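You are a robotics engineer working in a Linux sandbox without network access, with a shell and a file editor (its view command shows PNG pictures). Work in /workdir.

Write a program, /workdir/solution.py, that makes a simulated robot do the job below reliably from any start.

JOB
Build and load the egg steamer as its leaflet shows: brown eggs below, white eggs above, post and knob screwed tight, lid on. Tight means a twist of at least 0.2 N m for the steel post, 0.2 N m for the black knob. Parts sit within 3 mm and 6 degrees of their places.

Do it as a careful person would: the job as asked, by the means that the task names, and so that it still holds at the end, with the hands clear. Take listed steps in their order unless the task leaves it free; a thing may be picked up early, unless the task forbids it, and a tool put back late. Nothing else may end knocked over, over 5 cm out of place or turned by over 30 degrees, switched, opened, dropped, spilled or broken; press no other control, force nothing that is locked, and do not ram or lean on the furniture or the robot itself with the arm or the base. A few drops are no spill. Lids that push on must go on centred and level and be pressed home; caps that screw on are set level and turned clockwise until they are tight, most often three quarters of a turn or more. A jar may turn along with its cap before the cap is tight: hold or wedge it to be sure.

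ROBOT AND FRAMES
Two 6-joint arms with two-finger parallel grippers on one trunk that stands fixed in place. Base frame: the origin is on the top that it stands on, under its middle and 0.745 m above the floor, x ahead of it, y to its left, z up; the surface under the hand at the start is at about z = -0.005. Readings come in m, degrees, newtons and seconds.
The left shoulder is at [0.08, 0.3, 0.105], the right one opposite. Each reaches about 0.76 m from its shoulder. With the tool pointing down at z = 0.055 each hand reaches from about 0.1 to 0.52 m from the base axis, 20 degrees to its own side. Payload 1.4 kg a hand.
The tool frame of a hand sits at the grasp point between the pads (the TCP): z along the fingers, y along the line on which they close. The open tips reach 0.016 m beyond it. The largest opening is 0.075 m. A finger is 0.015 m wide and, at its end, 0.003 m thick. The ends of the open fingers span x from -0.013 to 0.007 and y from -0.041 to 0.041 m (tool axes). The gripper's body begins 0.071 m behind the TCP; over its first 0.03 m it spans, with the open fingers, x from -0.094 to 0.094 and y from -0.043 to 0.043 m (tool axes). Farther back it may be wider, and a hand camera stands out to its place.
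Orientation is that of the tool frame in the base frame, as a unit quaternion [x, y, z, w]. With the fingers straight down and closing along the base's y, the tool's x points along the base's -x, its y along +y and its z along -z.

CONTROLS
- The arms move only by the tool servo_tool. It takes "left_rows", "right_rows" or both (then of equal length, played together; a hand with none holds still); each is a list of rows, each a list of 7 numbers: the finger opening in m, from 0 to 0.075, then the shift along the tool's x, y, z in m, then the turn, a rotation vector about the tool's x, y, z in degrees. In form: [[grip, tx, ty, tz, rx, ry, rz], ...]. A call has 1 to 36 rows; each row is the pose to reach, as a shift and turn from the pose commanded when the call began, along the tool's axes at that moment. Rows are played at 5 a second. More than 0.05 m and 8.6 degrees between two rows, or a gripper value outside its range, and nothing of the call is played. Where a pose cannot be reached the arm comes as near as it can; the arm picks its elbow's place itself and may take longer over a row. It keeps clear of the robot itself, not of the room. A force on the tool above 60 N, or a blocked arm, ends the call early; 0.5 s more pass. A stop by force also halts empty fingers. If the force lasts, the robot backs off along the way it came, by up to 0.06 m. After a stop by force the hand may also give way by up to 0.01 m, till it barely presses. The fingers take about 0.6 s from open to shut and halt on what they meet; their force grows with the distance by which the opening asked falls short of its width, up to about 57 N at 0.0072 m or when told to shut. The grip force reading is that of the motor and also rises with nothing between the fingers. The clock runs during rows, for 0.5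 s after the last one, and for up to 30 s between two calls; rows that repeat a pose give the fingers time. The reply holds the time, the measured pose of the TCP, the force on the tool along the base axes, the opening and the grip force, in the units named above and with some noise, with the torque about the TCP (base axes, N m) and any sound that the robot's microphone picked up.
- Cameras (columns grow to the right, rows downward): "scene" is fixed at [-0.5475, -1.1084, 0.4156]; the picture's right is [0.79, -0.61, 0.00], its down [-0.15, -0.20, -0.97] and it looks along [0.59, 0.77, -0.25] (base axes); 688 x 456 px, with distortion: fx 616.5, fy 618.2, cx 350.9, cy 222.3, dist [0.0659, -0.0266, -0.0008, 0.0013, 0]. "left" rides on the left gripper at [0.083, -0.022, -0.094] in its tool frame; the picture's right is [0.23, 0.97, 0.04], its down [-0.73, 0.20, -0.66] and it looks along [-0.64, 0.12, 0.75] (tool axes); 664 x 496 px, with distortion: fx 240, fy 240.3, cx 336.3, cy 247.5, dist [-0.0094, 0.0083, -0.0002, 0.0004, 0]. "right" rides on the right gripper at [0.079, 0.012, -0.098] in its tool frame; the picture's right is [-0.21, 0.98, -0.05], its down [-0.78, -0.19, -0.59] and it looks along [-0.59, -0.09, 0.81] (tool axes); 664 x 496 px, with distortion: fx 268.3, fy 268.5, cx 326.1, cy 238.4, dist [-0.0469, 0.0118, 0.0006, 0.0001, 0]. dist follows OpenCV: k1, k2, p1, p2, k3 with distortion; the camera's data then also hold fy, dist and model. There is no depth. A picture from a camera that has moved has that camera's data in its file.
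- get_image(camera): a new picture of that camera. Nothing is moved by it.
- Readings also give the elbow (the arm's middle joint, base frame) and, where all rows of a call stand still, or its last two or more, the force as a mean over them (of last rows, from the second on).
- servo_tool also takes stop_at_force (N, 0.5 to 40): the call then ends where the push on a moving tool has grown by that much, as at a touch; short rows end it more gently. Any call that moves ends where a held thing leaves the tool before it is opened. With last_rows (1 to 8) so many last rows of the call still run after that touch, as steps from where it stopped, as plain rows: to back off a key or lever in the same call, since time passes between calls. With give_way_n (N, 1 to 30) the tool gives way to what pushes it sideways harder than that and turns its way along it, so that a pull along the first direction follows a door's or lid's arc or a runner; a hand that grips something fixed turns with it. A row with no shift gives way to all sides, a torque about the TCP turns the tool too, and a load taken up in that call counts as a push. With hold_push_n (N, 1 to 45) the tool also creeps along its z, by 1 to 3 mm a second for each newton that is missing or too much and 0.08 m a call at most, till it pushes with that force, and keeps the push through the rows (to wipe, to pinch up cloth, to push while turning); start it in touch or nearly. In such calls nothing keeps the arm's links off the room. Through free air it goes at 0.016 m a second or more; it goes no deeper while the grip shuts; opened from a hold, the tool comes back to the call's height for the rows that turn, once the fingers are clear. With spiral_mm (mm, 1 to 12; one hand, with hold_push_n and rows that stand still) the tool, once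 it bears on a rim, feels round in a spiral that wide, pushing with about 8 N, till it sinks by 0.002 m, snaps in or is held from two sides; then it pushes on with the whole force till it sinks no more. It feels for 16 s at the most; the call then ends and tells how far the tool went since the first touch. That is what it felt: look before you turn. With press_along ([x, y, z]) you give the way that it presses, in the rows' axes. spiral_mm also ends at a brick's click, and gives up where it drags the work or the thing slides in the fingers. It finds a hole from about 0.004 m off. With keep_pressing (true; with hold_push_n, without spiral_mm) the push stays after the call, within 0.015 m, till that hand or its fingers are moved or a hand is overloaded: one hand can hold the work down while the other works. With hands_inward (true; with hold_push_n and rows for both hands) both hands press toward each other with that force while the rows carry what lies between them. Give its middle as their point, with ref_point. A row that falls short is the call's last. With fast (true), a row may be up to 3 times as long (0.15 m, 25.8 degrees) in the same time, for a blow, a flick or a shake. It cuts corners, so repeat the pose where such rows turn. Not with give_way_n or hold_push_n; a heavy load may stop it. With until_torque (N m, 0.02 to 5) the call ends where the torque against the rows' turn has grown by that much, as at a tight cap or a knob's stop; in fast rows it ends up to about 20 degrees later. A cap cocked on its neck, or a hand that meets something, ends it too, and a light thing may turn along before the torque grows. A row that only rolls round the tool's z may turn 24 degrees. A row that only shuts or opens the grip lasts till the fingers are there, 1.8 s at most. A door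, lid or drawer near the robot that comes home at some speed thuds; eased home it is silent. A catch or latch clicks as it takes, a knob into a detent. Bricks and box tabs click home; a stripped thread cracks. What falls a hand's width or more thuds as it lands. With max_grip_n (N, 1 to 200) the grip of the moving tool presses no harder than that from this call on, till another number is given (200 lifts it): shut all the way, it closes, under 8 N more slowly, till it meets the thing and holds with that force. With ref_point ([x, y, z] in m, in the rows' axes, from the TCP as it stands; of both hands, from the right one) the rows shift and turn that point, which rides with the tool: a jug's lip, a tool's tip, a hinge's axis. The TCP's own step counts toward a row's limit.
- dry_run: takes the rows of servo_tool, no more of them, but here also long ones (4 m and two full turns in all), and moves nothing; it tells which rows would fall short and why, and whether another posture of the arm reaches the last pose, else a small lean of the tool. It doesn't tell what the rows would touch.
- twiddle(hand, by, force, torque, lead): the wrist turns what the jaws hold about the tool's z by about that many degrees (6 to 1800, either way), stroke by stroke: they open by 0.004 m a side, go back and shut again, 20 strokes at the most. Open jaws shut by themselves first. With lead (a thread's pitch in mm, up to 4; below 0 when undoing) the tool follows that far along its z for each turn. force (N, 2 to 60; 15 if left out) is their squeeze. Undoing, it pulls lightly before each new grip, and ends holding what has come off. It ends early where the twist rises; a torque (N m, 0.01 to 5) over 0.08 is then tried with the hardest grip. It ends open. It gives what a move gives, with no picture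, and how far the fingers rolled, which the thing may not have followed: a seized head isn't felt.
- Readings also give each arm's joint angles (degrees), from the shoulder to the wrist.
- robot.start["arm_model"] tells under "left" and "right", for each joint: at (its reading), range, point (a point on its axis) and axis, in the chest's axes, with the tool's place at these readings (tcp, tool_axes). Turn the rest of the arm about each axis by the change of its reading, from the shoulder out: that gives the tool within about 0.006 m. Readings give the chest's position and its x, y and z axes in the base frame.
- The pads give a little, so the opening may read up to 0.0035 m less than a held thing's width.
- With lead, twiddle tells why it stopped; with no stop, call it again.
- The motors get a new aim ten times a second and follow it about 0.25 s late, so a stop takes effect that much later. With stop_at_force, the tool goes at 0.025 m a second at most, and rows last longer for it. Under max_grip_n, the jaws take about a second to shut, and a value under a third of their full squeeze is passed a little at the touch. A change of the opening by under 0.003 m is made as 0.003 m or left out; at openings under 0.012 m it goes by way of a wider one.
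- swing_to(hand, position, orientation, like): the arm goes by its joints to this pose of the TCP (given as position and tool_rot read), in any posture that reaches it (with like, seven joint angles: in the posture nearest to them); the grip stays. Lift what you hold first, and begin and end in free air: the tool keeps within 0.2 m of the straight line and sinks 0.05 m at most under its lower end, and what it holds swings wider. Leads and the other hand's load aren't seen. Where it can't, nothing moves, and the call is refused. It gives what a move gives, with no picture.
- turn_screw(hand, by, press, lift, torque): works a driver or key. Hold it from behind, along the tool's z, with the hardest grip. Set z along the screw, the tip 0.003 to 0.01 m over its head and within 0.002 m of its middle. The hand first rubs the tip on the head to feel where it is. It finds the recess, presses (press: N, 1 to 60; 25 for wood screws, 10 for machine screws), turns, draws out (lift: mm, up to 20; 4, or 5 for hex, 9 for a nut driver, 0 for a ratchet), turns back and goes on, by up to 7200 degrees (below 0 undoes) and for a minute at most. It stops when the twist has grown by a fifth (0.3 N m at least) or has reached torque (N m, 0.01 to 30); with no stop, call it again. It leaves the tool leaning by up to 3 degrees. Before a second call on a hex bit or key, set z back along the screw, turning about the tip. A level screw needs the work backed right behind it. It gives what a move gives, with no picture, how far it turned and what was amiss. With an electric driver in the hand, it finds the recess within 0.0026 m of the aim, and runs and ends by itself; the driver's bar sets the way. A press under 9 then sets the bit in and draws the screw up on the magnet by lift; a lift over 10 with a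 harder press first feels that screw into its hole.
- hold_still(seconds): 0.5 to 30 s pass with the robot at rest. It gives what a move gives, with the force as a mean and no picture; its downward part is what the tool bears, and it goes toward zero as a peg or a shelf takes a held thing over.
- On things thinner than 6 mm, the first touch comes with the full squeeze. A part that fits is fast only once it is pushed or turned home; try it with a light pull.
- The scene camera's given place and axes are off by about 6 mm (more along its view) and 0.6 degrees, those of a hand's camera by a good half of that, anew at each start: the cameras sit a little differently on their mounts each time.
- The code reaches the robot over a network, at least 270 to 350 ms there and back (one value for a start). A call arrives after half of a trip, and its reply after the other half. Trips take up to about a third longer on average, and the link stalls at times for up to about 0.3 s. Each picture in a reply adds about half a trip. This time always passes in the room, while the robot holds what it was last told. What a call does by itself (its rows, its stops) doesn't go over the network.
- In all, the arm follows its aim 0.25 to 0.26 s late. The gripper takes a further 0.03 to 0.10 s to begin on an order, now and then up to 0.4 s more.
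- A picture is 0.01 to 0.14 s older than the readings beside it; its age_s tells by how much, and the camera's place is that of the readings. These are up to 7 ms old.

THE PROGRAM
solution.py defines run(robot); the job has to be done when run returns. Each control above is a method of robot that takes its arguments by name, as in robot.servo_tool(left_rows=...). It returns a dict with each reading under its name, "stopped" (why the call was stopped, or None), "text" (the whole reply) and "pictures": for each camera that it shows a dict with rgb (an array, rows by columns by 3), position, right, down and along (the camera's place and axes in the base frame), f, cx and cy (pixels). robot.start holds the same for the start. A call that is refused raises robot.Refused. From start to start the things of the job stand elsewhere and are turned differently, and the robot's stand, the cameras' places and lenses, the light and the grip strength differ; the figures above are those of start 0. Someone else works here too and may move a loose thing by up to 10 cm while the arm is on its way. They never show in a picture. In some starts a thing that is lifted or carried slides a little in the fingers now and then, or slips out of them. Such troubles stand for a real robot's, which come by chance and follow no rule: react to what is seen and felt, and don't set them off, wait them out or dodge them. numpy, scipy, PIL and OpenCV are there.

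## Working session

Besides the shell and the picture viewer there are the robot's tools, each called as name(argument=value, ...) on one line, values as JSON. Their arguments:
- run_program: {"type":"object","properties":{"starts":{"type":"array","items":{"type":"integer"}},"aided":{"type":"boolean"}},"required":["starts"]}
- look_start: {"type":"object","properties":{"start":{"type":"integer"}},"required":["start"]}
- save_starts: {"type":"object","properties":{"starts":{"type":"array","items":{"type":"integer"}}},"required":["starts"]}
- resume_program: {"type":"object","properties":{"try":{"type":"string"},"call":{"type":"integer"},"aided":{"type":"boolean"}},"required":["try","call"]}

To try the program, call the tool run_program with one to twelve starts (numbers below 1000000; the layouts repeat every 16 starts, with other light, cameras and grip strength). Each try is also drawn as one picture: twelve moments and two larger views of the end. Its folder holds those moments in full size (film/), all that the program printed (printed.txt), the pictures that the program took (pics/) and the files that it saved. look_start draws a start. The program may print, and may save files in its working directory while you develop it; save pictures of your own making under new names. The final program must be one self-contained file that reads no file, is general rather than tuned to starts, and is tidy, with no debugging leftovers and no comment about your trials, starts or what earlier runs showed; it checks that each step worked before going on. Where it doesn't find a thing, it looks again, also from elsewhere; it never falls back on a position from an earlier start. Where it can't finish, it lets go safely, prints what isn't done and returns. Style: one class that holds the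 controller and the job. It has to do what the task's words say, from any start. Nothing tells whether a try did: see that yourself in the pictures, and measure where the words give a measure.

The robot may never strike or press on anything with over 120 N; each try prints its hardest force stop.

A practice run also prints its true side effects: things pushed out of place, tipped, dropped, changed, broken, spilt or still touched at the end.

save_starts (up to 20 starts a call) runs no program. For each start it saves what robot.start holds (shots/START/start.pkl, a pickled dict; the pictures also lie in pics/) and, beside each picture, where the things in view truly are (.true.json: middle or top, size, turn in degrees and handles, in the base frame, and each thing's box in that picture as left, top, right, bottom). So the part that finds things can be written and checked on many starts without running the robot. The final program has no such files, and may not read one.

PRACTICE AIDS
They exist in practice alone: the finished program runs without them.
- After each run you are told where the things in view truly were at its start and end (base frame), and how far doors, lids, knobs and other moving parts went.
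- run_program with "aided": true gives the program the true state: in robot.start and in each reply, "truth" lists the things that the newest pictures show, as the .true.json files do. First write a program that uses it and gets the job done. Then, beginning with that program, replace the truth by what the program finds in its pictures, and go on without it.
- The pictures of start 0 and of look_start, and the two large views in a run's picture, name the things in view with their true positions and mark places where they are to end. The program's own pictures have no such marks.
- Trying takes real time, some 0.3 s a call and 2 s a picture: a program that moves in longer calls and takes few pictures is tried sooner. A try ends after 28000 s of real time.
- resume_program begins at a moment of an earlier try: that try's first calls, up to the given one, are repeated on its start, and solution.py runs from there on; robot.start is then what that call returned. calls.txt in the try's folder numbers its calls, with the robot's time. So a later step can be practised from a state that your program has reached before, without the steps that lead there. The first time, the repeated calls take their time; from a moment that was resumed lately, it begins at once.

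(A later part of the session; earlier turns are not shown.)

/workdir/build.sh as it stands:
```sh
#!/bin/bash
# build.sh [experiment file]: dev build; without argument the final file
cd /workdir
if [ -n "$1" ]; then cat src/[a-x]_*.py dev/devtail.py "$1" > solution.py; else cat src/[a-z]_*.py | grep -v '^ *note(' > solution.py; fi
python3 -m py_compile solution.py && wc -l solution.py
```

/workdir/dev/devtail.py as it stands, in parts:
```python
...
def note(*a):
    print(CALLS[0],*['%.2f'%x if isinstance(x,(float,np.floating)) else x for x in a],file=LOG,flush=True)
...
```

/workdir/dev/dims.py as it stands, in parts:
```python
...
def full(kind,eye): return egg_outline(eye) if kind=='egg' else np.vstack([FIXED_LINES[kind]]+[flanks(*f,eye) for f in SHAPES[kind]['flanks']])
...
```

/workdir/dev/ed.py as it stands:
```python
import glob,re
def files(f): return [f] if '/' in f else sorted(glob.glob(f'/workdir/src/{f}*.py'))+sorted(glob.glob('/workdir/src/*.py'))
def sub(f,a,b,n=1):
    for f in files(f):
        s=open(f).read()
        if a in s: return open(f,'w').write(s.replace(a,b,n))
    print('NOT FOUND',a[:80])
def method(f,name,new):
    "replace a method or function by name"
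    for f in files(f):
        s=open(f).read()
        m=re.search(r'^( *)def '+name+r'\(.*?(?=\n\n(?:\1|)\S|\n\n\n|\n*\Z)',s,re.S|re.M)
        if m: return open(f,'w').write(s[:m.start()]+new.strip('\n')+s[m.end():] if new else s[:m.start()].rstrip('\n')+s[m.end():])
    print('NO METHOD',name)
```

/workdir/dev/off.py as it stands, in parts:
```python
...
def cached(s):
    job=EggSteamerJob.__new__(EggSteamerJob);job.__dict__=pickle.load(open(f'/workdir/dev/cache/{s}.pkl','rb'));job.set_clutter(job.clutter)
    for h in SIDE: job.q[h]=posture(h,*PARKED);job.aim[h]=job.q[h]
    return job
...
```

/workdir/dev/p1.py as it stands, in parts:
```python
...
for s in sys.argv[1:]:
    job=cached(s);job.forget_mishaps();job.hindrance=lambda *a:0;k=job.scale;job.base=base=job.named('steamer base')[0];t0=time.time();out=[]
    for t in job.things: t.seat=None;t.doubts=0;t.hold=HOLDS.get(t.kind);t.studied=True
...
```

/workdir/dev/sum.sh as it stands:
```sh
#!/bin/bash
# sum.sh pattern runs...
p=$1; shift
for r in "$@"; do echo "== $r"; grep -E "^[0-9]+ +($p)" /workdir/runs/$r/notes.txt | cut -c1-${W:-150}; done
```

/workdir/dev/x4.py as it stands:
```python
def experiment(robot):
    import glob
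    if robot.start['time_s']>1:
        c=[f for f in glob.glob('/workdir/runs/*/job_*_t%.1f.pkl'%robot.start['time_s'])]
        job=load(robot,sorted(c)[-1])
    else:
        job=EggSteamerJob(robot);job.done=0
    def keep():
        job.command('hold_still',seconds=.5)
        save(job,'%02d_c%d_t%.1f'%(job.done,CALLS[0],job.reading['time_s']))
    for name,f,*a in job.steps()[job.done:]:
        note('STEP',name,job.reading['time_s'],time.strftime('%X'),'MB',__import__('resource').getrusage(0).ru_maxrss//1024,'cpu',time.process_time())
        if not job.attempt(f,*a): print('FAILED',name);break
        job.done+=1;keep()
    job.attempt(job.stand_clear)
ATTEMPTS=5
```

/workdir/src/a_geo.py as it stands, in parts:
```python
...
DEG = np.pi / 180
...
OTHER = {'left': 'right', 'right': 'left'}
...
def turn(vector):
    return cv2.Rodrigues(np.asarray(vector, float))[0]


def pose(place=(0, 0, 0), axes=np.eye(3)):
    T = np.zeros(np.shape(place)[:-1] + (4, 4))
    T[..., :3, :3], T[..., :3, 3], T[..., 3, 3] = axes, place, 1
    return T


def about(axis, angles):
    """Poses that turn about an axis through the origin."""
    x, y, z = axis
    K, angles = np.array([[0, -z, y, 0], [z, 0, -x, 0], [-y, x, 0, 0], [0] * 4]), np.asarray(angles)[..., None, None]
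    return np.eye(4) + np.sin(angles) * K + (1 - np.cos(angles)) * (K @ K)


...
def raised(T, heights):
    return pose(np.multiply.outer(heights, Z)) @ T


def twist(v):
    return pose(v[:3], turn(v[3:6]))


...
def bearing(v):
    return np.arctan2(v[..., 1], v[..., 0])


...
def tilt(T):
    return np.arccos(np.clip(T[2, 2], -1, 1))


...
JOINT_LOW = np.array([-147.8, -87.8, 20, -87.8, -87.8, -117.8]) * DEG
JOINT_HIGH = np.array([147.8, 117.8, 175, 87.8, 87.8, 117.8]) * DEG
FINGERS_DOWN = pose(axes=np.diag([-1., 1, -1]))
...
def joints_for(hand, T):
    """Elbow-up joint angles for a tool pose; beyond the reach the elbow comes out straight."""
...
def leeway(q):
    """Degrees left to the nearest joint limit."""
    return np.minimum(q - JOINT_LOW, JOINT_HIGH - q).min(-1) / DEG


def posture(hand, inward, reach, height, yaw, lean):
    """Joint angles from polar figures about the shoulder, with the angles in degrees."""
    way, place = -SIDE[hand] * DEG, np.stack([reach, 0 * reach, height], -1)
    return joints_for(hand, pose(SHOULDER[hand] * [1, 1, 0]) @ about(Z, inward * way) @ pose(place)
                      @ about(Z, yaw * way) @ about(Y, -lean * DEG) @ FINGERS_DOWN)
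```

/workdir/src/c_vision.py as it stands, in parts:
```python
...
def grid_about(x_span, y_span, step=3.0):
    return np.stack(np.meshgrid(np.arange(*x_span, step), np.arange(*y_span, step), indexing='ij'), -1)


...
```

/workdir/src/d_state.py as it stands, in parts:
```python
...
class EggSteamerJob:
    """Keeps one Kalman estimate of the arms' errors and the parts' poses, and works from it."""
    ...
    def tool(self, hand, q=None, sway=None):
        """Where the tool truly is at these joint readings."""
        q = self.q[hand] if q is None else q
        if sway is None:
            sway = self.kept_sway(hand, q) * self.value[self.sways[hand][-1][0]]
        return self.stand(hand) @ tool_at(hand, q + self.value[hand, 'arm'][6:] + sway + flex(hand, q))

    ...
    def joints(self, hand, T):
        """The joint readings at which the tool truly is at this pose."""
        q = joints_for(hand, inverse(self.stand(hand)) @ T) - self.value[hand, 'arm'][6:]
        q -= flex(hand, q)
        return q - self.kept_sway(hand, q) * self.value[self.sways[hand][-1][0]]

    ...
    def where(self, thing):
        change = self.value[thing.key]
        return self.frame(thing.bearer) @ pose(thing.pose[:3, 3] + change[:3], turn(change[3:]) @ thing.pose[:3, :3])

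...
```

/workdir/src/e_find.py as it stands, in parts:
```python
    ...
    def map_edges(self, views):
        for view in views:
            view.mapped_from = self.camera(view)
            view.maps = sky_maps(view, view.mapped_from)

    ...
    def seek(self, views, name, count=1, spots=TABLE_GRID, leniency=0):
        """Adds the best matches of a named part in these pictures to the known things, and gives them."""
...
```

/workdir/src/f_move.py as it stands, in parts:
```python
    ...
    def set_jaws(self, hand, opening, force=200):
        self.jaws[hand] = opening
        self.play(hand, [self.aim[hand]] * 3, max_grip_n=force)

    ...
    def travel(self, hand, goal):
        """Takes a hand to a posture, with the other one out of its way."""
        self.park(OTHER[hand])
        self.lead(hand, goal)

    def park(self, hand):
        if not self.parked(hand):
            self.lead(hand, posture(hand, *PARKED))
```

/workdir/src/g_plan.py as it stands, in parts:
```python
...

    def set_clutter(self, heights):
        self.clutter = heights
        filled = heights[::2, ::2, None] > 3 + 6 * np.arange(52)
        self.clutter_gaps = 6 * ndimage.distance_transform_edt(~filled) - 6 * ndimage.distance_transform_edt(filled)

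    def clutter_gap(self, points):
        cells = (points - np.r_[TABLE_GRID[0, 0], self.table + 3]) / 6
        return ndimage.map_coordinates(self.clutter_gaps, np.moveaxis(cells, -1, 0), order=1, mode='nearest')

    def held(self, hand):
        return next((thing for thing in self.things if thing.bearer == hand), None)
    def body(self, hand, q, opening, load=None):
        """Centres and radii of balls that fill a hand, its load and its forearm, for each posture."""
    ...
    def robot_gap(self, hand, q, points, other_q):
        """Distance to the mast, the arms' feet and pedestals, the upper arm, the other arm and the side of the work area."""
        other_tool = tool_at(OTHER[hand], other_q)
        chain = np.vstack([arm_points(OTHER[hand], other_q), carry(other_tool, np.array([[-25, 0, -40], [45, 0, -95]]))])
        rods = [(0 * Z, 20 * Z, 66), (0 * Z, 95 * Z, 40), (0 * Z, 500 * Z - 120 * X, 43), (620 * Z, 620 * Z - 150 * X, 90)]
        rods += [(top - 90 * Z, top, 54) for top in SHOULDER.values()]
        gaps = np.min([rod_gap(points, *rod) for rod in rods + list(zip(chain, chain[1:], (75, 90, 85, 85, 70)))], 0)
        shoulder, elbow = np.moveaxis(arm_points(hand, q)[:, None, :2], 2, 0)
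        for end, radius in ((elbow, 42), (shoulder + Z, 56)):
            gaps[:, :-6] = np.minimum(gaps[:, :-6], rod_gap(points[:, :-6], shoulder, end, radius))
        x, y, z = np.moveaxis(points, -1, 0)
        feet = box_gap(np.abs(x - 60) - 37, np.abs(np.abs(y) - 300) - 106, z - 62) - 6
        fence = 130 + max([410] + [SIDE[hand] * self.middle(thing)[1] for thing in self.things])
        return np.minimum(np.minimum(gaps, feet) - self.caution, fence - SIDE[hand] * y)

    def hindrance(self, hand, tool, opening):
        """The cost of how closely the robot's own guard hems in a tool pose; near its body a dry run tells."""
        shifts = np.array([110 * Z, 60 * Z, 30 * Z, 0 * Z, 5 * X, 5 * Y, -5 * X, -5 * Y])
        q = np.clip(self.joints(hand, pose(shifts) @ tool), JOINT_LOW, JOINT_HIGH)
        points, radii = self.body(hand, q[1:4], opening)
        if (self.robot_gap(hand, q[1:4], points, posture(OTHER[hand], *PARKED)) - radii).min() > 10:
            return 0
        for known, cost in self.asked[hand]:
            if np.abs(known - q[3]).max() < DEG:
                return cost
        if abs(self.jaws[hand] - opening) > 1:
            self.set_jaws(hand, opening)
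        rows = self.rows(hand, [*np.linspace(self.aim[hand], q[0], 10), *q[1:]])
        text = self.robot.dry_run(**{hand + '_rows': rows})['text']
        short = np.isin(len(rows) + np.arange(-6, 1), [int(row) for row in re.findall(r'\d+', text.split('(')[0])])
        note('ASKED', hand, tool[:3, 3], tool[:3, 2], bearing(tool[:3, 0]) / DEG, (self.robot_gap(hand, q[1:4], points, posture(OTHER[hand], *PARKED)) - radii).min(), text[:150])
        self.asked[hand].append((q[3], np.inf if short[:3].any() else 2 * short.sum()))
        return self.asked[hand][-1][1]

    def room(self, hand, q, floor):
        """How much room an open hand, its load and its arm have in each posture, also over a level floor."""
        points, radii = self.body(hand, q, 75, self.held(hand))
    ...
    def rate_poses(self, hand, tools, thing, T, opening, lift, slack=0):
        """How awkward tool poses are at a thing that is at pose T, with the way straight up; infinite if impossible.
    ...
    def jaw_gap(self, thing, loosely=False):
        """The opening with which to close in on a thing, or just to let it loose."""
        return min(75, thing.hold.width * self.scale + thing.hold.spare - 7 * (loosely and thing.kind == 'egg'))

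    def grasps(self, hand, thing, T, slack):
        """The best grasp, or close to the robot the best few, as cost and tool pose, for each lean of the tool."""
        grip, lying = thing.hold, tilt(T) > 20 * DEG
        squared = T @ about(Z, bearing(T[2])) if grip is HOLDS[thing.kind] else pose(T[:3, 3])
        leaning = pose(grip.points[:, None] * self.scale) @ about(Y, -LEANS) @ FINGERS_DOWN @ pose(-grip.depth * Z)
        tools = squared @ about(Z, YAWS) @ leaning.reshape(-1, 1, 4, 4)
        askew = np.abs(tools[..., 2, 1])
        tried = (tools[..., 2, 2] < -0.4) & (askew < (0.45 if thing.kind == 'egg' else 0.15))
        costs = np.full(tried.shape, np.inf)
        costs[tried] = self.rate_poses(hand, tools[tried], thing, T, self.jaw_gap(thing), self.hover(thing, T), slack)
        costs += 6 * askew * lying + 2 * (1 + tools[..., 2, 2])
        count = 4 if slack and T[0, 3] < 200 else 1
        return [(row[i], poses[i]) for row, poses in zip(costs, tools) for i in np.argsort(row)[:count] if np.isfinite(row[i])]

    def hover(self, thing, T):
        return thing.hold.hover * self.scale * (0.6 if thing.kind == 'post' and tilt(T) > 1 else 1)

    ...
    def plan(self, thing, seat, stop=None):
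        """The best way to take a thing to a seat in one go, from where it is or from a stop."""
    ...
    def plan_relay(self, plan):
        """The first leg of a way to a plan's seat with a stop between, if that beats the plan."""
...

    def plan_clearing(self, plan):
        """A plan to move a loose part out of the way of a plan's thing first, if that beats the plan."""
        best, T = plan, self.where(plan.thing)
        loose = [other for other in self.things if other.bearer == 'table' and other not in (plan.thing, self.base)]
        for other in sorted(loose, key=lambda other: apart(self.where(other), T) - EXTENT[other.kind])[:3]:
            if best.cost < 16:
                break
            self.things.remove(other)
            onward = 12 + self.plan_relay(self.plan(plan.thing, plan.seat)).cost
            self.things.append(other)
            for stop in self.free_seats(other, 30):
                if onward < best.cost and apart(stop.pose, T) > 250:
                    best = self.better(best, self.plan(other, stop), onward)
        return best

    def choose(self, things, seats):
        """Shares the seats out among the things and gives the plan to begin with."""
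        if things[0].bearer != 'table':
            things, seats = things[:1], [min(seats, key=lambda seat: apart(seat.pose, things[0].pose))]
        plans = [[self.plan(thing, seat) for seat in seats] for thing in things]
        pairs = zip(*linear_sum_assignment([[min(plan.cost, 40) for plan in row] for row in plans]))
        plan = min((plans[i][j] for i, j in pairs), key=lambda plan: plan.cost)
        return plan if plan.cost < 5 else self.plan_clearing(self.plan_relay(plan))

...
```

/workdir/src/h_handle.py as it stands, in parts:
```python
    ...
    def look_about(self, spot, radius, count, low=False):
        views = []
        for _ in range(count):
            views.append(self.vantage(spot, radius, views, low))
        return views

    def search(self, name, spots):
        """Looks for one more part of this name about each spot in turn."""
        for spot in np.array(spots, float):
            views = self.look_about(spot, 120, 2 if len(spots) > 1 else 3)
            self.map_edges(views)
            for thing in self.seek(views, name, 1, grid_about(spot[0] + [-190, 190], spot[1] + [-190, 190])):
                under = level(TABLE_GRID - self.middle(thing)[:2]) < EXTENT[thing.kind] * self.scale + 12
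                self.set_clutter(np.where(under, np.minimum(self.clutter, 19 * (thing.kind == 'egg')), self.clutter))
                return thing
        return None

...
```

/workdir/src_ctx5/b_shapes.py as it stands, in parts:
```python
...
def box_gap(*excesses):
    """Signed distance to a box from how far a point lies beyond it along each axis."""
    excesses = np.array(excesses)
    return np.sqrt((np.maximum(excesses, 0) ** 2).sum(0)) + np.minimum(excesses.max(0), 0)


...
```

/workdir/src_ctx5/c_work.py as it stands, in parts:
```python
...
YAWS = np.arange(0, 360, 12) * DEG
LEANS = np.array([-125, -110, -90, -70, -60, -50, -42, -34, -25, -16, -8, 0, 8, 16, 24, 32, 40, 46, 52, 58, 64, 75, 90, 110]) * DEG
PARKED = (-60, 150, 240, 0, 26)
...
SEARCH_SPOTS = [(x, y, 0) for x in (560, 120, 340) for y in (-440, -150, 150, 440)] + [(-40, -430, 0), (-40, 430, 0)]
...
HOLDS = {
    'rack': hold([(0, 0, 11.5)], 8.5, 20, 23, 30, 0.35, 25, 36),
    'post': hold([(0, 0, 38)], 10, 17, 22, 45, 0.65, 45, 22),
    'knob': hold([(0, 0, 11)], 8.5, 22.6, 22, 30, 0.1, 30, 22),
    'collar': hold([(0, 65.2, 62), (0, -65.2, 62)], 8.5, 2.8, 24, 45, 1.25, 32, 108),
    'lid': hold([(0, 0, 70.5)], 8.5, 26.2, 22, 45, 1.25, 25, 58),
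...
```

```bash
cd /workdir; export OMP_NUM_THREADS=1 OPENBLAS_NUM_THREADS=1; PYTHONPATH=dev python3 - <<'E'
from ed import *
sub('h','''        """Looks for one more part of this name about each spot in turn."""
        for spot in np.array(spots, float):
            views = self.look_about(spot, 120, 2 if len(spots) > 1 else 3)
            self.map_edges(views)
            for thing in self.seek(views, name, 1, grid_about(spot[0] + [-190, 190], spot[1] + [-190, 190])):
''','''        """Looks for one more part of this name about each spot in turn, and harder where it was last seen."""
        for spot in np.array(spots, float):
            likely = tuple(spot) not in SEARCH_SPOTS
            views, area = self.look_about(spot, 120, 2 + likely), grid_about(spot[0] + [-190, 190], spot[1] + [-190, 190])
            self.map_edges(views)
            for thing in self.seek(views, name, 1, area, leniency=0.1 * (likely and name.endswith('egg'))):
''')
E
W=200 dev/sum.sh 'STEP|PICK|ASKED|RELOC|TROUBLE|STOPPED|MOVED|gripped|TIGHT' 026_start47 | sed 's/left hand would fall short://; s/right hand would fall short://; s/the arm would meet//; s/; another posture.*//' | tail -n 75
```

```text
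739 ASKED left [ 22.2  172.8   23.86] [ 0.47  0.3  -0.83] 33.28 -1.05  row 6, 7, 8, 9, 10, 11, 12, 13, 14, 15, 16, 17 (row 6:  the robot's body; short by 0
740 ASKED left [ 23.39 173.58  24.52] [ 0.23  0.15 -0.96] 33.22 -1.40  row 12, 13, 14, 15, 16, 17 (row 12:  the robot's body; short by 0.011 m and 0.0 degr
741 ASKED left [ 24.62 172.96  24.53] [-0.01  0.27 -0.96] 93.20 -2.19  row 12, 13, 14, 15, 16, 17 (row 12:  the robot's body; short by 0.011 m and 0.0 degr
742 ASKED left [ 24.9  173.    24.53] [-0.07  0.26 -0.96] 105.19 -3.11  row 12, 13, 14, 15, 16, 17 (row 12:  the robot's body; short by 0.015 m and 0.0 deg
743 ASKED left [ 23.26 173.84  24.52] [ 0.26  0.1  -0.96] 21.22 -4.04  row 12, 13, 14, 15, 16, 17 (row 12:  the robot's body; short by 0.014 m and 0.0 degr
744 ASKED left [ 24.58 173.64  24.67] [-0.01  0.14 -0.99] 93.19 -0.96 every row is in reach
745 ASKED left [ 24.01 176.3   24.28] [ 0.11 -0.39 -0.91] 105.17 -16.98  row 12, 13, 14, 15, 16, 17 (row 12:  the robot's body; short by 0.012 m and 0.0 de
746 ASKED left [ 26.44 175.07  24.28] [-0.38 -0.15 -0.91] 21.11 -17.06  row 12, 13, 14, 15, 16, 17 (row 12:  the robot's body; short by 0.018 m and 0.0 deg
747 ASKED left [ 26.66 171.74  23.44] [-0.42  0.52 -0.74] 129.15 -14.43  row 12, 13, 14, 15, 16, 17 (row 12:  the robot's body; short by 0.016 m and 0.0 de
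748 ASKED left [ 27.15 172.23  23.44] [-0.52  0.42 -0.74] 141.12 -17.87  row 12, 13, 14, 15, 16, 17 (row 12:  the robot's body; short by 0.016 m and 0.0 de
749 ASKED left [ 21.24 173.8   23.43] [ 0.66  0.1  -0.74] 9.31 -12.28  row 6, 12, 13, 14, 15, 16, 17 (row 6:  the robot's body; short by 0.005 m and 17.0 d
750 ASKED left [ 21.74 172.5   23.43] [ 0.56  0.36 -0.74] 33.32 1.32  row 5, 6, 7, 8, 9, 10, 11, 12, 13, 14, 15, 16, 17 (row 5:  the robot's body; short by
751 ASKED left [150.06 345.11  23.56] [-0.18 -0.38 -0.91] -115.51 4.37 every row is in reach
752 ASKED left [149.75 344.44  23.83] [-0.12 -0.25 -0.96] -115.51 3.60 every row is in reach
752 PICK white egg left 15.84 lean 25.00 RELAY
762 gripped 43.00 43.63 12.00
780 ASKED left [ 27.22 176.07  23.49] [-0.54 -0.35 -0.77] 32.55 -18.06  row 7, 8, 9, 10, 11, 12, 13, 14, 15, 16, 17 (row 7:  the robot's body; short by 0.0
781 ASKED left [ 27.49 172.8   23.38] [-0.59  0.31 -0.74] 152.60 -18.74  row 10, 12, 13, 14, 15, 16, 17 (row 10:  the robot's body; short by 0.035 m and 28
781 PICK white egg left 14.59 lean 8.00 RELAY
791 gripped 43.30 43.64 7.20
805 ASKED left [ 25.95 174.65  24.53] [-0.27 -0.05 -0.96] 9.85 -17.95  row 9, 10, 11, 12, 13, 14, 15, 16, 17 (row 9: joint 4 at its end (1 is at the shoulder); short by 0.02
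806 ASKED left [ 26.16 171.45  23.44] [-0.31  0.59 -0.75] 117.89 -10.90  row 12, 13, 14, 15, 16, 17 (row 12:  the robot's body; short by 0.016 m and 1.0 de
806 PICK white egg left 14.32 lean 8.00 RELAY
817 gripped 43.30 43.64 6.20
831 ASKED left [ 25.89 174.98  24.53] [-0.25 -0.11 -0.96] 22.22 -12.04  row 9, 10, 11, 12, 13, 14, 15, 16, 17 (row 9: joint 4 at its end (1 is at the shoulder); short by 0.0
832 ASKED right [ 26.48 170.99  22.82] [-0.37  0.69 -0.62] -61.74 -9.57  row 12, 13, 14, 15, 16, 17 (row 12:  the robot's body; short by 0.021 m and 0.0 d
833 ASKED left [ 24.23 175.78  24.53] [ 0.08 -0.27 -0.96] 106.25 -14.90  row 12, 13, 14, 15, 16, 17 (row 12:  the robot's body; short by 0.018 m and 0.0 de
834 ASKED right [ 26.32 171.29  23.21] [-0.34  0.63 -0.7 ] -61.74 -17.91  row 12, 13, 14, 15, 16, 17 (row 12:  the robot's body; short by 0.018 m and 0.0 
835 ASKED right [ 27.16 171.45  22.82] [-0.51  0.6  -0.62] -49.78 -15.27  row 10, 12, 13, 14, 15, 16, 17 (row 10: joint 4 at its end (1 is at the shoulder); short by 0.086 
836 ASKED left [ 24.05 176.41  24.29] [ 0.12 -0.39 -0.91] 106.25 -16.97  row 12, 13, 14, 15, 16, 17 (row 12:  the robot's body; short by 0.015 m and 0.0 de
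837 ASKED left [ 26.5  175.23  24.3 ] [-0.38 -0.16 -0.91] 22.19 -17.05  row 9, 10, 11, 12, 13, 14, 15, 16, 17 (row 9: joint 4 at its end (1 is at the shoulder); short by 0.0
837 PICK white egg left 14.25 lean 8.00 RELAY
847 gripped 43.00 43.65 11.60
861 ASKED left [ 24.57 174.48  24.72] [ 0. -0. -1.] 22.52 -3.66  row 9, 10, 11, 12, 13, 14, 15, 16, 17 (row 9: joint 4 at its end (1 is at the shoulder); short by 0.026 m an
862 ASKED left [ 25.22 174.75  24.67] [-0.13 -0.06 -0.99] 22.50 -6.39  row 9, 10, 11, 12, 13, 14, 15, 16, 17 (row 9: joint 4 at its end (1 is at the shoulder); short by 0.02
863 ASKED left [ 24.57 174.48  24.72] [ 0. -0. -1.] 10.52 -9.59  row 8, 9, 10, 11, 12, 13, 14, 15, 16, 17 (row 8: joint 4 at its end (1 is at the shoulder); short by 0.025 m
864 ASKED left [ 24.37 175.15  24.67] [ 0.04 -0.14 -0.99] 106.51 -11.17  row 12, 13, 14, 15, 16, 17 (row 12:  the robot's body; short by 0.018 m and 0.0 de
865 ASKED left [ 24.57 174.48  24.72] [ 0. -0. -1.] 94.52 -9.94  row 15 (row 15:  the robot's body; short by 0.005 m and 0.0 degrees
866 ASKED left [ 25.26 174.61  24.67] [-0.14 -0.03 -0.99] 10.50 -13.73  row 8, 9, 10, 11, 12, 13, 14, 15, 16, 17 (row 8: joint 4 at its end (1 is at the shoulder); short by 
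867 ASKED left [ 24.24 175.09  24.67] [ 0.07 -0.12 -0.99] 118.52 -15.32  row 12, 13, 14, 15, 16, 17 (row 12:  the robot's body; short by 0.018 m and 0.0 de
867 PICK brown egg left 9.11 lean 0.00 
874 STOPPED [-98.14 -22.51 133.55  68.97   0.   -12.24] [-60.14 -31.89 100.27  85.81  -0.27  -0.35]
876 STOPPED [-98.09 -22.3  134.61  67.4    0.   -12.39] [-60.14 -31.89 100.27  85.81  -0.27  -0.35]
878 TROUBLE the left hand was stopped: row 1 (row 1:  the robot's body; short by 0.021 m and 1.0 degrees) 
883 ASKED left [ 24.63 174.74  24.93] [-0. -0. -1.] 15.43 -9.82  row 12, 13, 14, 15, 16, 17 (row 12:  the robot's body; short by 0.015 m and 0.0 degrees; n
884 ASKED left [ 23.96 174.55  24.88] [ 0.13  0.04 -0.99] 15.44 -10.16  row 12, 13, 14, 15, 16, 17 (row 12:  the robot's body; short by 0.015 m and 0.0 deg
885 ASKED left [ 24.01 174.42  24.88] [ 0.12  0.06 -0.99] 27.44 -8.86  row 12, 13, 14, 15, 16, 17 (row 12:  the robot's body; short by 0.014 m and 0.0 degr
886 ASKED left [ 25.3  174.92  24.88] [-0.14 -0.04 -0.99] 15.43 -14.24  row 12, 13, 14, 15, 16, 17 (row 12:  the robot's body; short by 0.017 m and 0.0 deg
887 ASKED left [ 25.85 175.37  24.73] [-0.25 -0.13 -0.96] 27.43 -13.21  row 12, 13, 14, 15, 16, 17 (row 12:  the robot's body; short by 0.012 m and 0.0 deg
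888 ASKED left [ 23.94 174.69  24.88] [ 0.14  0.01 -0.99] 3.44 -17.03  row 12, 13, 14, 15, 16, 17 (row 12:  the robot's body; short by 0.015 m and 0.0 degr
889 ASKED left [ 24.63 174.74  24.93] [-0. -0. -1.] 27.43 -13.81  row 12, 13, 14, 15, 16, 17 (row 12:  the robot's body; short by 0.015 m and 0.0 degrees; 
890 ASKED right [ 26.8  171.45  23.01] [-0.44  0.66 -0.62] -56.73 -14.98  row 10, 11, 12, 13, 14, 15, 16, 17 (row 10:  the other arm; short by 0.106 m and
891 ASKED left [ 24.63 174.74  24.93] [-0. -0. -1.] 3.43 -16.67  row 12, 13, 14, 15, 16, 17 (row 12:  the robot's body; short by 0.015 m and 0.0 degrees; n
892 ASKED left [ 24.88 174.09  24.88] [-0.05  0.13 -0.99] 111.42 -9.42  row 12, 13, 14, 15, 16, 17 (row 12:  the robot's body; short by 0.016 m and 0.0 deg
893 ASKED left [ 25.25 175.06  24.88] [-0.13 -0.07 -0.99] 27.43 -15.26  row 12, 13, 14, 15, 16, 17 (row 12:  the robot's body; short by 0.016 m and 0.0 deg
894 ASKED left [ 24.63 174.74  24.93] [-0. -0. -1.] 111.43 -11.70  row 12, 13, 14, 15, 16, 17 (row 12:  the robot's body; short by 0.016 m and 0.0 degrees;
895 ASKED left [ 24.4  176.1   24.73] [ 0.04 -0.27 -0.96] 99.47 -15.75  row 12, 13, 14, 15, 16, 17 (row 12:  the robot's body; short by 0.009 m and 0.0 deg
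896 ASKED left [ 25.96 175.1   24.73] [-0.27 -0.07 -0.96] 15.42 -17.74  row 12, 13, 14, 15, 16, 17 (row 12:  the robot's body; short by 0.018 m and 0.0 deg
897 ASKED left [ 24.52 175.42  24.88] [ 0.02 -0.14 -0.99] 99.45 -11.26  row 12, 13, 14, 15, 16, 17 (row 12:  the robot's body; short by 0.015 m and 0.0 deg
898 ASKED left [ 24.38 175.38  24.88] [ 0.05 -0.13 -0.99] 111.45 -16.51  row 12, 13, 14, 15, 16, 17 (row 12:  the robot's body; short by 0.017 m and 0.0 de
899 ASKED left [ 25.4  172.77  24.46] [-0.16  0.39 -0.91] 111.38 -9.73  row 12, 13, 14, 15, 16, 17 (row 12:  the robot's body; short by 0.015 m and 0.0 deg
900 ASKED left [ 26.17 172.4   24.07] [-0.31  0.47 -0.83] 123.35 -15.36  row 12, 13, 14, 15, 16, 17 (row 12:  the robot's body; short by 0.016 m and 0.0 de
901 ASKED left [ 25.79 172.97  24.46] [-0.23  0.35 -0.91] 123.37 -15.06  row 12, 13, 14, 15, 16, 17 (row 12:  the robot's body; short by 0.016 m and 0.0 de
902 ASKED left [ 22.75 173.76  24.46] [ 0.37  0.19 -0.91] 27.45 -3.83  row 12, 13, 14, 15, 16, 17 (row 12:  the robot's body; short by 0.01 m and 0.0 degre
903 ASKED left [ 24.98 172.65  24.46] [-0.07  0.42 -0.91] 99.38 -11.40  row 12, 13, 14, 15, 16, 17 (row 12:  the robot's body; short by 0.011 m and 0.0 deg
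904 ASKED left [ 22.15 173.45  24.08] [ 0.49  0.26 -0.83] 27.45 -4.48  row 7, 8, 9, 10, 11, 12, 13, 14, 15, 16, 17 (row 7:  the robot's body; short by 0.00
905 ASKED left [ 21.84 174.57  24.08] [ 0.56  0.03 -0.83] 3.48 -18.11  row 12, 13, 14, 15, 16, 17 (row 12:  the robot's body; short by 0.014 m and 0.0 degr
906 ASKED left [ 21.93 173.99  24.08] [ 0.54  0.15 -0.83] 15.47 -11.28  row 12, 13, 14, 15, 16, 17 (row 12:  the robot's body; short by 0.012 m and 0.0 deg
907 ASKED left [ 23.41 174.1   24.74] [ 0.24  0.13 -0.96] 27.44 -3.60  row 12, 13, 14, 15, 16, 17 (row 12:  the robot's body; short by 0.011 m and 0.0 degr
908 ASKED left [ 23.3  174.37  24.74] [ 0.26  0.07 -0.96] 15.45 -10.39  row 12, 13, 14, 15, 16, 17 (row 12:  the robot's body; short by 0.014 m and 0.0 deg
909 ASKED left [ 23.57 173.86  24.74] [ 0.21  0.17 -0.96] 39.43 -7.63 every row is in reach
909 PICK brown egg left 12.56 lean 16.00 
915 STOPPED [-117.67   -7.34  128.57   74.08   -6.68   22.53] [-60.14 -31.89 100.27  85.81  -0.27  -0.35]
917 STOPPED [-117.88   -7.22  129.88   72.34   -6.6    22.22] [-60.14 -31.89 100.27  85.81  -0.27  -0.35]
919 TROUBLE the left hand was stopped: row 1 (row 1:  the robot's body; short by 0.015 m and 0.0 degrees) 
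```

View /workdir/runs/026_start47/film.png

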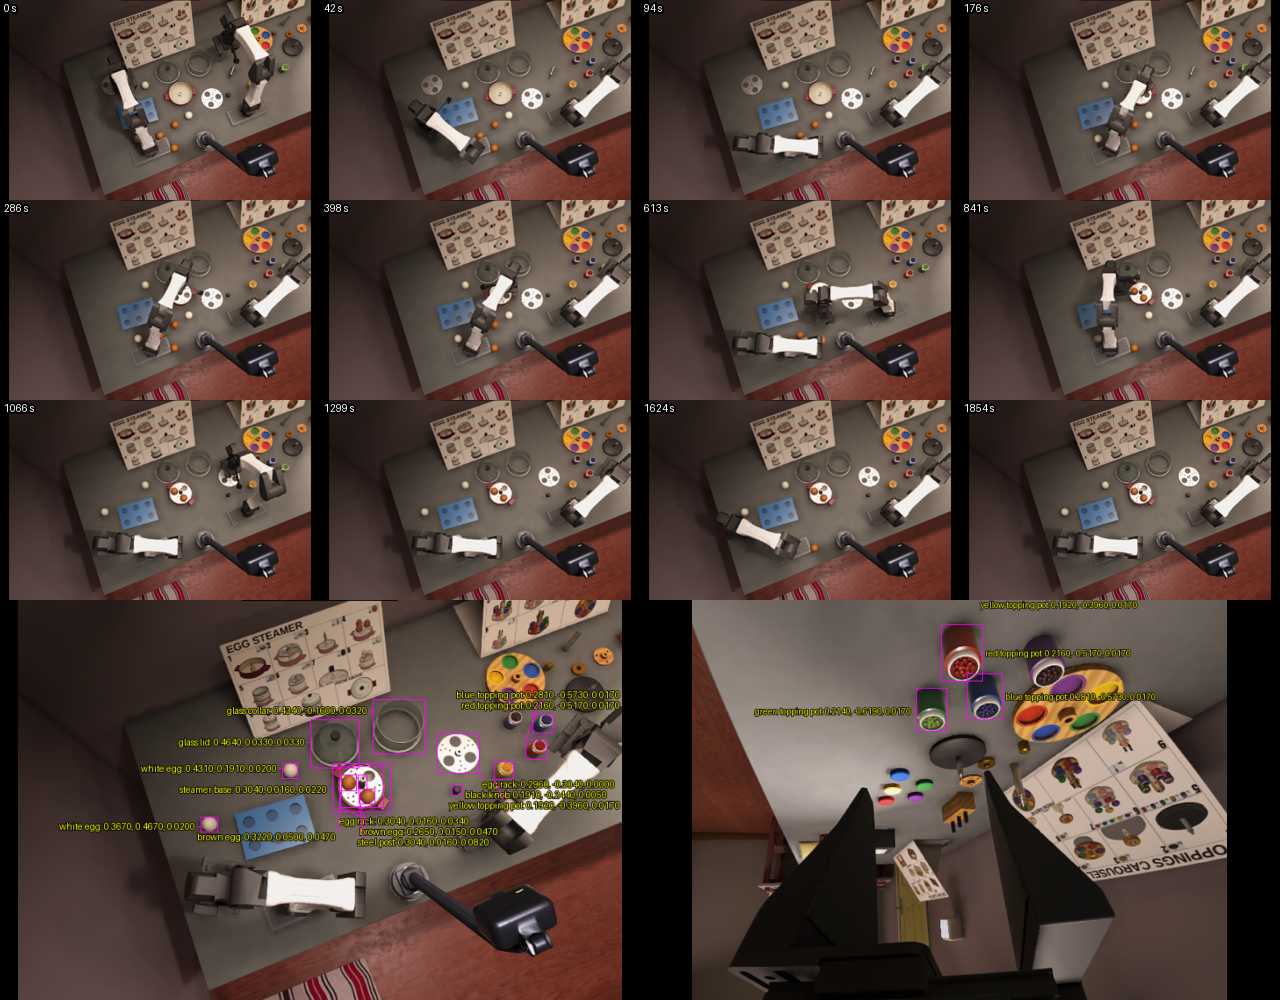

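```bash
cd /workdir; W=170 dev/sum.sh 'STEP|PICK|ASKED.*every|RELOC|TROUBLE|STOPPED|MOVED' 026_start47 | sed 's/left hand would fall short://; s/right hand would fall short://; s/the arm would meet//; s/; another posture.*//' | awk '$1>280 && $1<745' | head -50; cat > dev/x6.py <<'E'
def experiment(robot):
    job=EggSteamerJob(robot);job.park('right');job.park('left');h='left';out=[]
    def T(b,l,u=0,v=0,z=0): return pose((26,174,19.5+z))@about(Z,b*DEG)@pose((u,v,0))@about(Z,np.pi)@about(Y,l*DEG)@FINGERS_DOWN@pose(-5*Z)
    job.jaws[h]=60;job.travel(h,joints_for(h,T(70,10,z=130)))
    def free(b,l,u,v):
        q=joints_for(h,np.array([T(b,l,u,v,z) for z in(120,90,60,30,0)]))
        if leeway(q[2:]).min()<0: return 'J'
        rows=job.rows(h,[*np.linspace(job.aim[h],np.clip(q[0],JOINT_LOW,JOINT_HIGH),4),*np.clip(q[1:],JOINT_LOW,JOINT_HIGH)])
        text=robot.dry_run(left_rows=rows)['text'];out.append((job.jaws[h],b,l,u,v,q,text))
        r=[int(x) for x in re.findall(r'\d+',text.split('(')[0])]
        return str(r[0]) if r else '.'
    for gap in(60,52):
        job.set_jaws(h,gap)
        for b in range(20,111,10):
            note('MAP',gap,b,*[''.join(free(b,l,u,0) for u in(-9,-6,-3,0,3,6))+'|'+''.join(free(b,l,0,v) for v in(-4,4)) for l in(0,6,12,18,25,32,40)])
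    pickle.dump(out,open('dry.pkl','wb'))
E
./build.sh dev/x6.py
```

```text
282 PICK brown egg left 0.14 lean 8.00 
285 MOVED brown egg [0.145, 0.119, 0.02] [-91.  -2.  -6.] 83
286 RELOCATE brown egg [144.3  120.22  20.89] 0
304 ASKED right [123.1  219.52  22.23] [-0.59  0.41 -0.7 ] -34.64 -8.33 every row is in reach
308 ASKED left [122.26 221.61  23.29] [-0.42 -0.01 -0.91] -178.72 -1.50 every row is in reach
344 PICK brown egg left 0.29 lean 58.00 
373 STEP a brown egg 691.50 22:27:49 MB 437 cpu 79.34
375 ASKED left [120.14 221.51  23.88] [ 0.  0. -1.] 164.27 -2.33 every row is in reach
376 ASKED left [120.81 221.32  23.83] [-0.13  0.04 -0.99] 164.28 0.50 every row is in reach
416 PICK brown egg left 2.30 lean 8.00 
420 RELOCATE white egg [150.2  343.62  20.95] 0
432 ASKED right [123.11 219.43  22.28] [-0.57  0.43 -0.7 ] -36.95 -9.05 every row is in reach
441 ASKED left [122.98 222.13  22.95] [-0.55 -0.11 -0.83] -168.98 -2.57 every row is in reach
471 PICK brown egg left 3.67 lean 34.00 
501 STEP a brown egg 830.00 22:30:14 MB 437 cpu 92.29
534 ASKED left [ 25.33 173.87  24.06] [-0.    0.14 -0.99] 89.92 -5.38 every row is in reach
536 PICK white egg left 15.71 lean 8.00 RELAY
576 ASKED left [149.91 344.55  23.78] [-0.12 -0.25 -0.96] -115.74 3.91 every row is in reach
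577 ASKED left [150.23 345.21  23.5 ] [-0.18 -0.38 -0.91] -115.74 4.67 every row is in reach
577 PICK egg rack right 16.21 lean 8.00 RELAY
611 RELOCATE brown egg [ 25.32 174.59  21.25] 0
622 TROUBLE neither hand can take the brown egg 
651 PICK brown egg left 9.13 lean 0.00 
660 STOPPED [-98.61 -20.64 137.82  63.32  -0.3  -12.91] [-60.12 -32.18 100.59  85.69  -0.15  -0.2 ]
666 STOPPED [-98.79 -19.11 141.16  58.55  -0.1  -12.99] [-60.12 -32.18 100.59  85.69  -0.15  -0.2 ]
668 STOPPED [-98.71 -19.02 142.    57.32  -0.2  -13.01] [-60.12 -32.18 100.59  85.69  -0.15  -0.2 ]
670 TROUBLE the left hand was stopped: row 1 (row 1:  the robot's body; short by 0.004 m and 0.0 degrees) 
702 RELOCATE brown egg [ 24.86 174.62  21.77] 1
711 TROUBLE neither hand can take the brown egg 
744 ASKED left [ 24.58 173.64  24.67] [-0.01  0.14 -0.99] 93.19 -0.96 every row is in reach
2122 solution.py
```

run_program(starts=[47], aided=true)

```text
start 47: the program ran to its end; ended at 397 s after 1060 calls; force stops 0; side effects: none; picture: runs/027_start47/film.png
truly, at the start (base frame, m): steamer base middle [0.302, 0.018, 0.022], turned -100.0 degrees; egg rack middle [0.21, -0.15, 0.0], turned -5.0 degrees; glass collar middle [0.434, -0.16, 0.032], turned -174.0 degrees; egg rack middle [0.517, 0.375, 0.0], turned 160.0 degrees; glass lid middle [0.464, 0.033, 0.033], turned 87.0 degrees; brown egg middle [0.145, 0.119, 0.02], turned -137.0 degrees; brown egg middle [0.121, 0.221, 0.02], turned 169.0 degrees; brown egg middle [0.026, 0.174, 0.02], turned 146.0 degrees; white egg middle [0.431, 0.191, 0.02], turned 167.0 degrees; white egg middle [0.166, 0.025, 0.02], turned 148.0 degrees; white egg middle [0.151, 0.343, 0.02], turned 96.0 degrees; steel post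 middle [0.309, -0.323, 0.002], turned 135.0 degrees; black knob middle [0.191, -0.244, 0.005], turned 131.0 degrees; egg holder middle [0.289, 0.293, 0.0], turned -96.0 degrees; purple topping pot middle [0.324, -0.494, 0.017], turned 75.0 degrees; yellow topping pot middle [0.192, -0.396, 0.017], turned 124.0 degrees
truly, at the end (base frame, m): steamer base middle [0.302, 0.018, 0.022], turned -100.0 degrees; egg rack middle [0.21, -0.15, 0.0], turned -5.0 degrees; glass collar middle [0.434, -0.16, 0.032], turned -174.0 degrees; egg rack middle [0.517, 0.375, 0.0], turned 160.0 degrees; glass lid middle [0.464, 0.033, 0.033], turned 87.0 degrees; brown egg middle [0.145, 0.119, 0.02], turned -137.0 degrees; brown egg middle [0.121, 0.221, 0.02], turned 169.0 degrees; brown egg middle [0.026, 0.174, 0.02], turned 146.0 degrees; white egg middle [0.431, 0.191, 0.02], turned 167.0 degrees; white egg middle [0.166, 0.025, 0.02], turned 148.0 degrees; steel post middle [0.309, -0.323, 0.002], turned 135.0 degrees; black knob middle [0.191, -0.244, 0.005], turned 131.0 degrees; yellow topping pot middle [0.192, -0.396, 0.017], turned 124.0 degrees; red topping pot middle [0.216, -0.517, 0.017], turned 86.0 degrees; green topping pot middle [0.214, -0.619, 0.017], turned 59.0 degrees; blue topping pot middle [0.281, -0.573, 0.017], turned 64.0 degrees
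```

```bash
cd /workdir; grep MAP runs/027_start47/notes.txt
```

```text
63 MAP 60 20 ...777|87 ...777|77 ...777|77 ..7777|77 222233|23 222222|22 222222|22
119 MAP 60 30 .....7|.. .....7|.. .....7|.. 333.77|3. 222222|22 222222|22 222222|22
175 MAP 60 40 777777|87 888888|88 .88888|88 333333|33 222222|22 222222|22 222222|22
229 MAP 60 50 777777|77 887777|77 456688|68 233333|33 222222|22 222222|22 JJ2222|22
278 MAP 60 60 777777|77 877777|77 445667|56 333333|33 222222|22 222222|22 JJJJJ2|JJ
326 MAP 60 70 777777|77 877777|77 555567|55 333333|33 222222|22 222222|22 JJJJJJ|JJ
374 MAP 60 80 777777|77 888887|88 566677|66 333344|53 222222|22 222222|22 JJJJJJ|JJ
423 MAP 60 90 ...887|8. .....7|.. 777877|87 777777|76 276666|73 222222|22 JJJJJ2|JJ
477 MAP 60 100 ...777|77 ...777|77 ..7777|77 8.7777|77 887777|77 447777|77 JJ2222|42
533 MAP 60 110 877777|77 .77777|77 777777|77 777777|77 777777|77 777777|77 455777|77
590 MAP 52 20 ...877|87 ...777|.7 ...777|77 ...777|77 222233|23 222222|22 222222|22
646 MAP 52 30 .....7|.. .....7|.. .....7|.. 333.77|3. 222222|22 222222|22 222222|22
702 MAP 52 40 777777|87 888888|88 .88888|88 333333|33 222222|22 222222|22 222222|22
756 MAP 52 50 777777|77 887777|77 456688|68 233333|33 222222|22 222222|22 JJ2222|22
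805 MAP 52 60 777777|77 877777|77 445667|56 333333|33 222222|22 222222|22 JJJJJ2|JJ
853 MAP 52 70 777777|77 877777|77 555567|55 333333|33 222222|22 222222|22 JJJJJJ|JJ
901 MAP 52 80 777777|77 888887|88 566677|66 333344|53 222222|22 222222|22 JJJJJJ|JJ
950 MAP 52 90 ...887|8. .....7|.. 777887|87 777777|76 276666|73 222222|22 JJJJJ2|JJ
1004 MAP 52 100 ...777|78 ...777|7. ...777|77 8.7777|77 887777|77 447777|77 JJ2222|42
1060 MAP 52 110 .87777|77 .77777|77 .77777|77 877777|77 877777|77 777777|77 557777|77
```

```bash
cd /workdir; export OMP_NUM_THREADS=1 OPENBLAS_NUM_THREADS=1; PYTHONPATH=dev python3 - <<'E'
from ed import *
sub('g','box_gap(np.abs(x - 60) - 37, np.abs(np.abs(y) - 300) - 106, z - 62) - 6','box_gap(np.abs(x - 62) - 38, np.abs(np.abs(y) - 300) - 111, z - 66) - 3')
method('g','hindrance','''    def hindrance(self, hand, tool, opening):
        """The cost of how closely the robot's own guard hems in a tool pose; near its body a dry run tells."""
        descent = raised(tool, np.array([110, 85, 60, 30, 0]))
        wobbles = [T @ twist(way * size) for T in descent[:2:-1]
                   for size in np.diag([4, 4, 0, 3 * DEG, 3 * DEG, 3 * DEG])[[0, 1, 4, 5]] for way in (1, -1)]
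        q = np.clip(self.joints(hand, np.concatenate([descent, wobbles])), JOINT_LOW, JOINT_HIGH)
        points, radii = self.body(hand, q[2:5], opening)
        if (self.robot_gap(hand, q[2:5], points, posture(OTHER[hand], *PARKED)) - radii).min() > 10:
            return 0
        for known, cost in self.asked[hand]:
            if np.abs(known - q[4]).max() < DEG / 2:
                return cost
        if abs(self.jaws[hand] - opening) > 1:
            self.set_jaws(hand, opening)
        rows = self.rows(hand, [*np.linspace(self.aim[hand], q[0], 16), *q[1:]])
        text = self.robot.dry_run(**{hand + '_rows': rows})['text']
        short = np.isin(np.arange(17, 37), [int(row) for row in re.findall(r'\\d+', text.split('(')[0])])
        note('ASKED', hand, tool[:3, 3], tool[:3, 2], bearing(tool[:3, 0]) / DEG, (self.robot_gap(hand, q[2:5], points, posture(OTHER[hand], *PARKED)) - radii).min(), ''.join('.x'[int(s)] for s in short), text[:250])
        self.asked[hand].append((q[4], np.inf if short[2:4].any() else 1.5 * short.sum()))
        return self.asked[hand][-1][1]
''')
method('g','grasps','''    def grasps(self, hand, thing, T, slack):
        """The best grasp, as cost and tool pose, for each lean of the tool. Close to the robot it offers more."""
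        grip, lying, hemmed = thing.hold, tilt(T) > 20 * DEG, slack and T[0, 3] < 200
        squared = T @ about(Z, bearing(T[2])) if grip is HOLDS[thing.kind] else pose(T[:3, 3])
        leaning = pose(grip.points[:, None] * self.scale) @ about(Y, -LEANS) @ FINGERS_DOWN
        yaws, found = np.r_[YAWS, YAWS + YAWS[1] / 2] if hemmed else YAWS, []
        for off_centre in (0, 3.5) if hemmed and thing.kind == 'egg' else (0,):
            tools = squared @ about(Z, yaws) @ leaning.reshape(-1, 1, 4, 4) @ pose((-off_centre, 0, -grip.depth))
            askew = np.abs(tools[..., 2, 1])
            tried = (tools[..., 2, 2] < -0.4) & (askew < (0.45 if thing.kind == 'egg' else 0.1))
            costs = np.full(tried.shape, np.inf)
            costs[tried] = self.rate_poses(hand, tools[tried], thing, T, self.jaw_gap(thing), self.hover(thing, T), slack)
            costs += 6 * askew * lying + 2 * (1 + tools[..., 2, 2]) + off_centre / 2
            found += [(row[i], poses[i]) for row, poses in zip(costs, tools) for i in np.argsort(row)[:8 if hemmed else 1]]
        return [grasp for grasp in found if np.isfinite(grasp[0])]
''')
sub('g','''    def plan_clearing(self, plan):
        """A plan to move a loose part out of the way of a plan's thing first, if that beats the plan."""
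        best, T = plan, self.where(plan.thing)
''','''    def plan_detour(self, plan):
        """The first leg of the best way round an awkward plan: by a stop, or by moving a loose part out of the way."""
        best, T = self.plan_relay(plan), self.where(plan.thing)
''')
sub('g','self.plan_clearing(self.plan_relay(plan))','self.plan_detour(plan)')
method('g','set_clutter','''    def set_clutter(self, heights):
        """Notes how high unknown things may stand on the table, and works out the distance to them all round."""
        self.clutter, levels = heights, 3 + 6 * np.arange(52, dtype=np.float32)
        outside, inside = gaps = np.full((2, *heights[::2, ::2].shape, len(levels)), 999, np.float32)
        for height, (gap, filled) in itertools.product(levels, zip(gaps, (False, True))):
            layer = ((heights[::2, ::2] > height) == filled).astype(np.uint8)
            across = 6 * np.minimum(cv2.distanceTransform(layer, cv2.DIST_L2, cv2.DIST_MASK_PRECISE), 999)
            np.minimum(gap, np.hypot(across[..., None], levels - height), gap)
        self.clutter_gaps = outside - inside
''')
E
cd dev; cat > t9.py <<'E'
from off import *
j=cached(3);t=time.time();j.set_clutter(j.clutter);print(time.time()-t)
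filled = j.clutter[::2, ::2, None] > 3 + 6 * np.arange(52)
g=6 * ndimage.distance_transform_edt(~filled) - 6 * ndimage.distance_transform_edt(filled);print(np.abs(g-j.clutter_gaps).max())
E
python3 t9.py; python3 p1.py 6 31 5 8; ls ../runs/026_start47/job*
```

```text
0.8481645584106445
3.943826789054583e-05
 6 rR8/0 cR8/12>T pR60/0 (r168) (r168) eL24/0 eR32/0 eL16/0 cR24/0 rL32/0 kR16/0 (r168) (r168) eR16/0 eL24/0 eL34/4 lR32/0 47s
31 rL16/0 pR60/2 (l168) (l168) eL8/0 eL16/2 eL25/2 cR32/0 rR24/0 kR24/0 (l96) (l119) eL16/0 eL24/0 eL25/2 lL32/0 16s
 5 rR8/0 pR110/11>T pR64/0 (r168) (r168) eL24/0 eR24/0 eL25/1 cR24/0 rR24/0 kR16/0 (r168) (r168) eR16/0 eR16/0 eL24/0 lR32/0 32s
 8 rR8/0 pR90/4>T pR64/0 (r168) (r168) eR0/0 eL24/0 eL75/8>65 eR34/0 cR24/0 rL24/0 kR16/0 (r168) (r168) eR24/0 eL16/0 eL70/6>35 eR0/2 lR32/0 26s
../runs/026_start47/job_01_c42_t125.8.pkl
../runs/026_start47/job_02_c72_t182.7.pkl
../runs/026_start47/job_03_c104_t249.8.pkl
../runs/026_start47/job_04_c234_t505.0.pkl
../runs/026_start47/job_05_c239_t518.0.pkl
../runs/026_start47/job_06_c373_t691.5.pkl
../runs/026_start47/job_07_c501_t830.0.pkl
```

```bash
cd /workdir; ./build.sh dev/x4.py; ls runs/026_start50/job* | tail -3
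```

```text
2131 solution.py
runs/026_start50/job_14_c686_t1411.1.pkl
runs/026_start50/job_15_c717_t1468.4.pkl
runs/026_start50/job_16_c749_t1526.6.pkl
```

resume_program(try="026_start47", call=501, aided=true)

```text
start 47: the program ran to its end; ended at 2721 s after 921 calls; force stops 0; side effects: none; picture: runs/028_start47/film.png
truly, at the start (base frame, m): steamer base middle [0.302, 0.018, 0.022], turned -100.0 degrees; egg rack middle [0.21, -0.15, 0.0], turned -5.0 degrees; glass collar middle [0.434, -0.16, 0.032], turned -174.0 degrees; egg rack middle [0.517, 0.375, 0.0], turned 160.0 degrees; glass lid middle [0.464, 0.033, 0.033], turned 87.0 degrees; brown egg middle [0.145, 0.119, 0.02], turned -137.0 degrees; brown egg middle [0.121, 0.221, 0.02], turned 169.0 degrees; brown egg middle [0.026, 0.174, 0.02], turned 146.0 degrees; white egg middle [0.431, 0.191, 0.02], turned 167.0 degrees; white egg middle [0.166, 0.025, 0.02], turned 148.0 degrees; white egg middle [0.151, 0.343, 0.02], turned 96.0 degrees; steel post middle [0.309, -0.323, 0.002], turned 135.0 degrees; black knob middle [0.191, -0.244, 0.005], turned 131.0 degrees; egg holder middle [0.289, 0.293, 0.0], turned -96.0 degrees; purple topping pot middle [0.324, -0.494, 0.017], turned 75.0 degrees; yellow topping pot middle [0.192, -0.396, 0.017], turned 124.0 degrees
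truly, at the end (base frame, m): steamer base middle [0.296, 0.013, 0.022], turned -155.0 degrees; egg rack middle [0.296, 0.012, 0.104], turned 16.0 degrees; glass collar middle [0.296, 0.014, 0.065], turned -143.0 degrees; egg rack middle [0.296, 0.013, 0.034], turned 26.0 degrees; glass lid middle [0.131, -0.065, 0.033], turned -126.0 degrees; brown egg middle [0.257, 0.015, 0.047], turned -124.0 degrees; brown egg middle [0.313, -0.021, 0.047], turned 117.0 degrees; white egg middle [0.305, -0.027, 0.117], turned 150.0 degrees; white egg middle [0.263, 0.023, 0.117], turned -162.0 degrees; white egg middle [0.321, 0.039, 0.117], turned 114.0 degrees; black knob middle [0.296, 0.013, 0.125], turned -115.0 degrees; yellow topping pot middle [0.192, -0.396, 0.017], turned 124.0 degrees; red topping pot middle [0.216, -0.517, 0.017], turned 86.0 degrees; green topping pot middle [0.214, -0.619, 0.017], turned 59.0 degrees; blue topping pot middle [0.281, -0.573, 0.017], turned 64.0 degrees; purple topping pot middle [0.324, -0.494, 0.017], turned 75.0 degrees
Trouble: the white egg has slipped
Trouble: the left hand touches something
Trouble: the left arm has no free way
Trouble: the glass lid does not go on
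Trouble: the left hand was stopped: stopped in row 21 (left hand): the held thing left the tool; the commanded pose is now the measured one
Trouble: the glass lid does not go on
FAILED the lid
```

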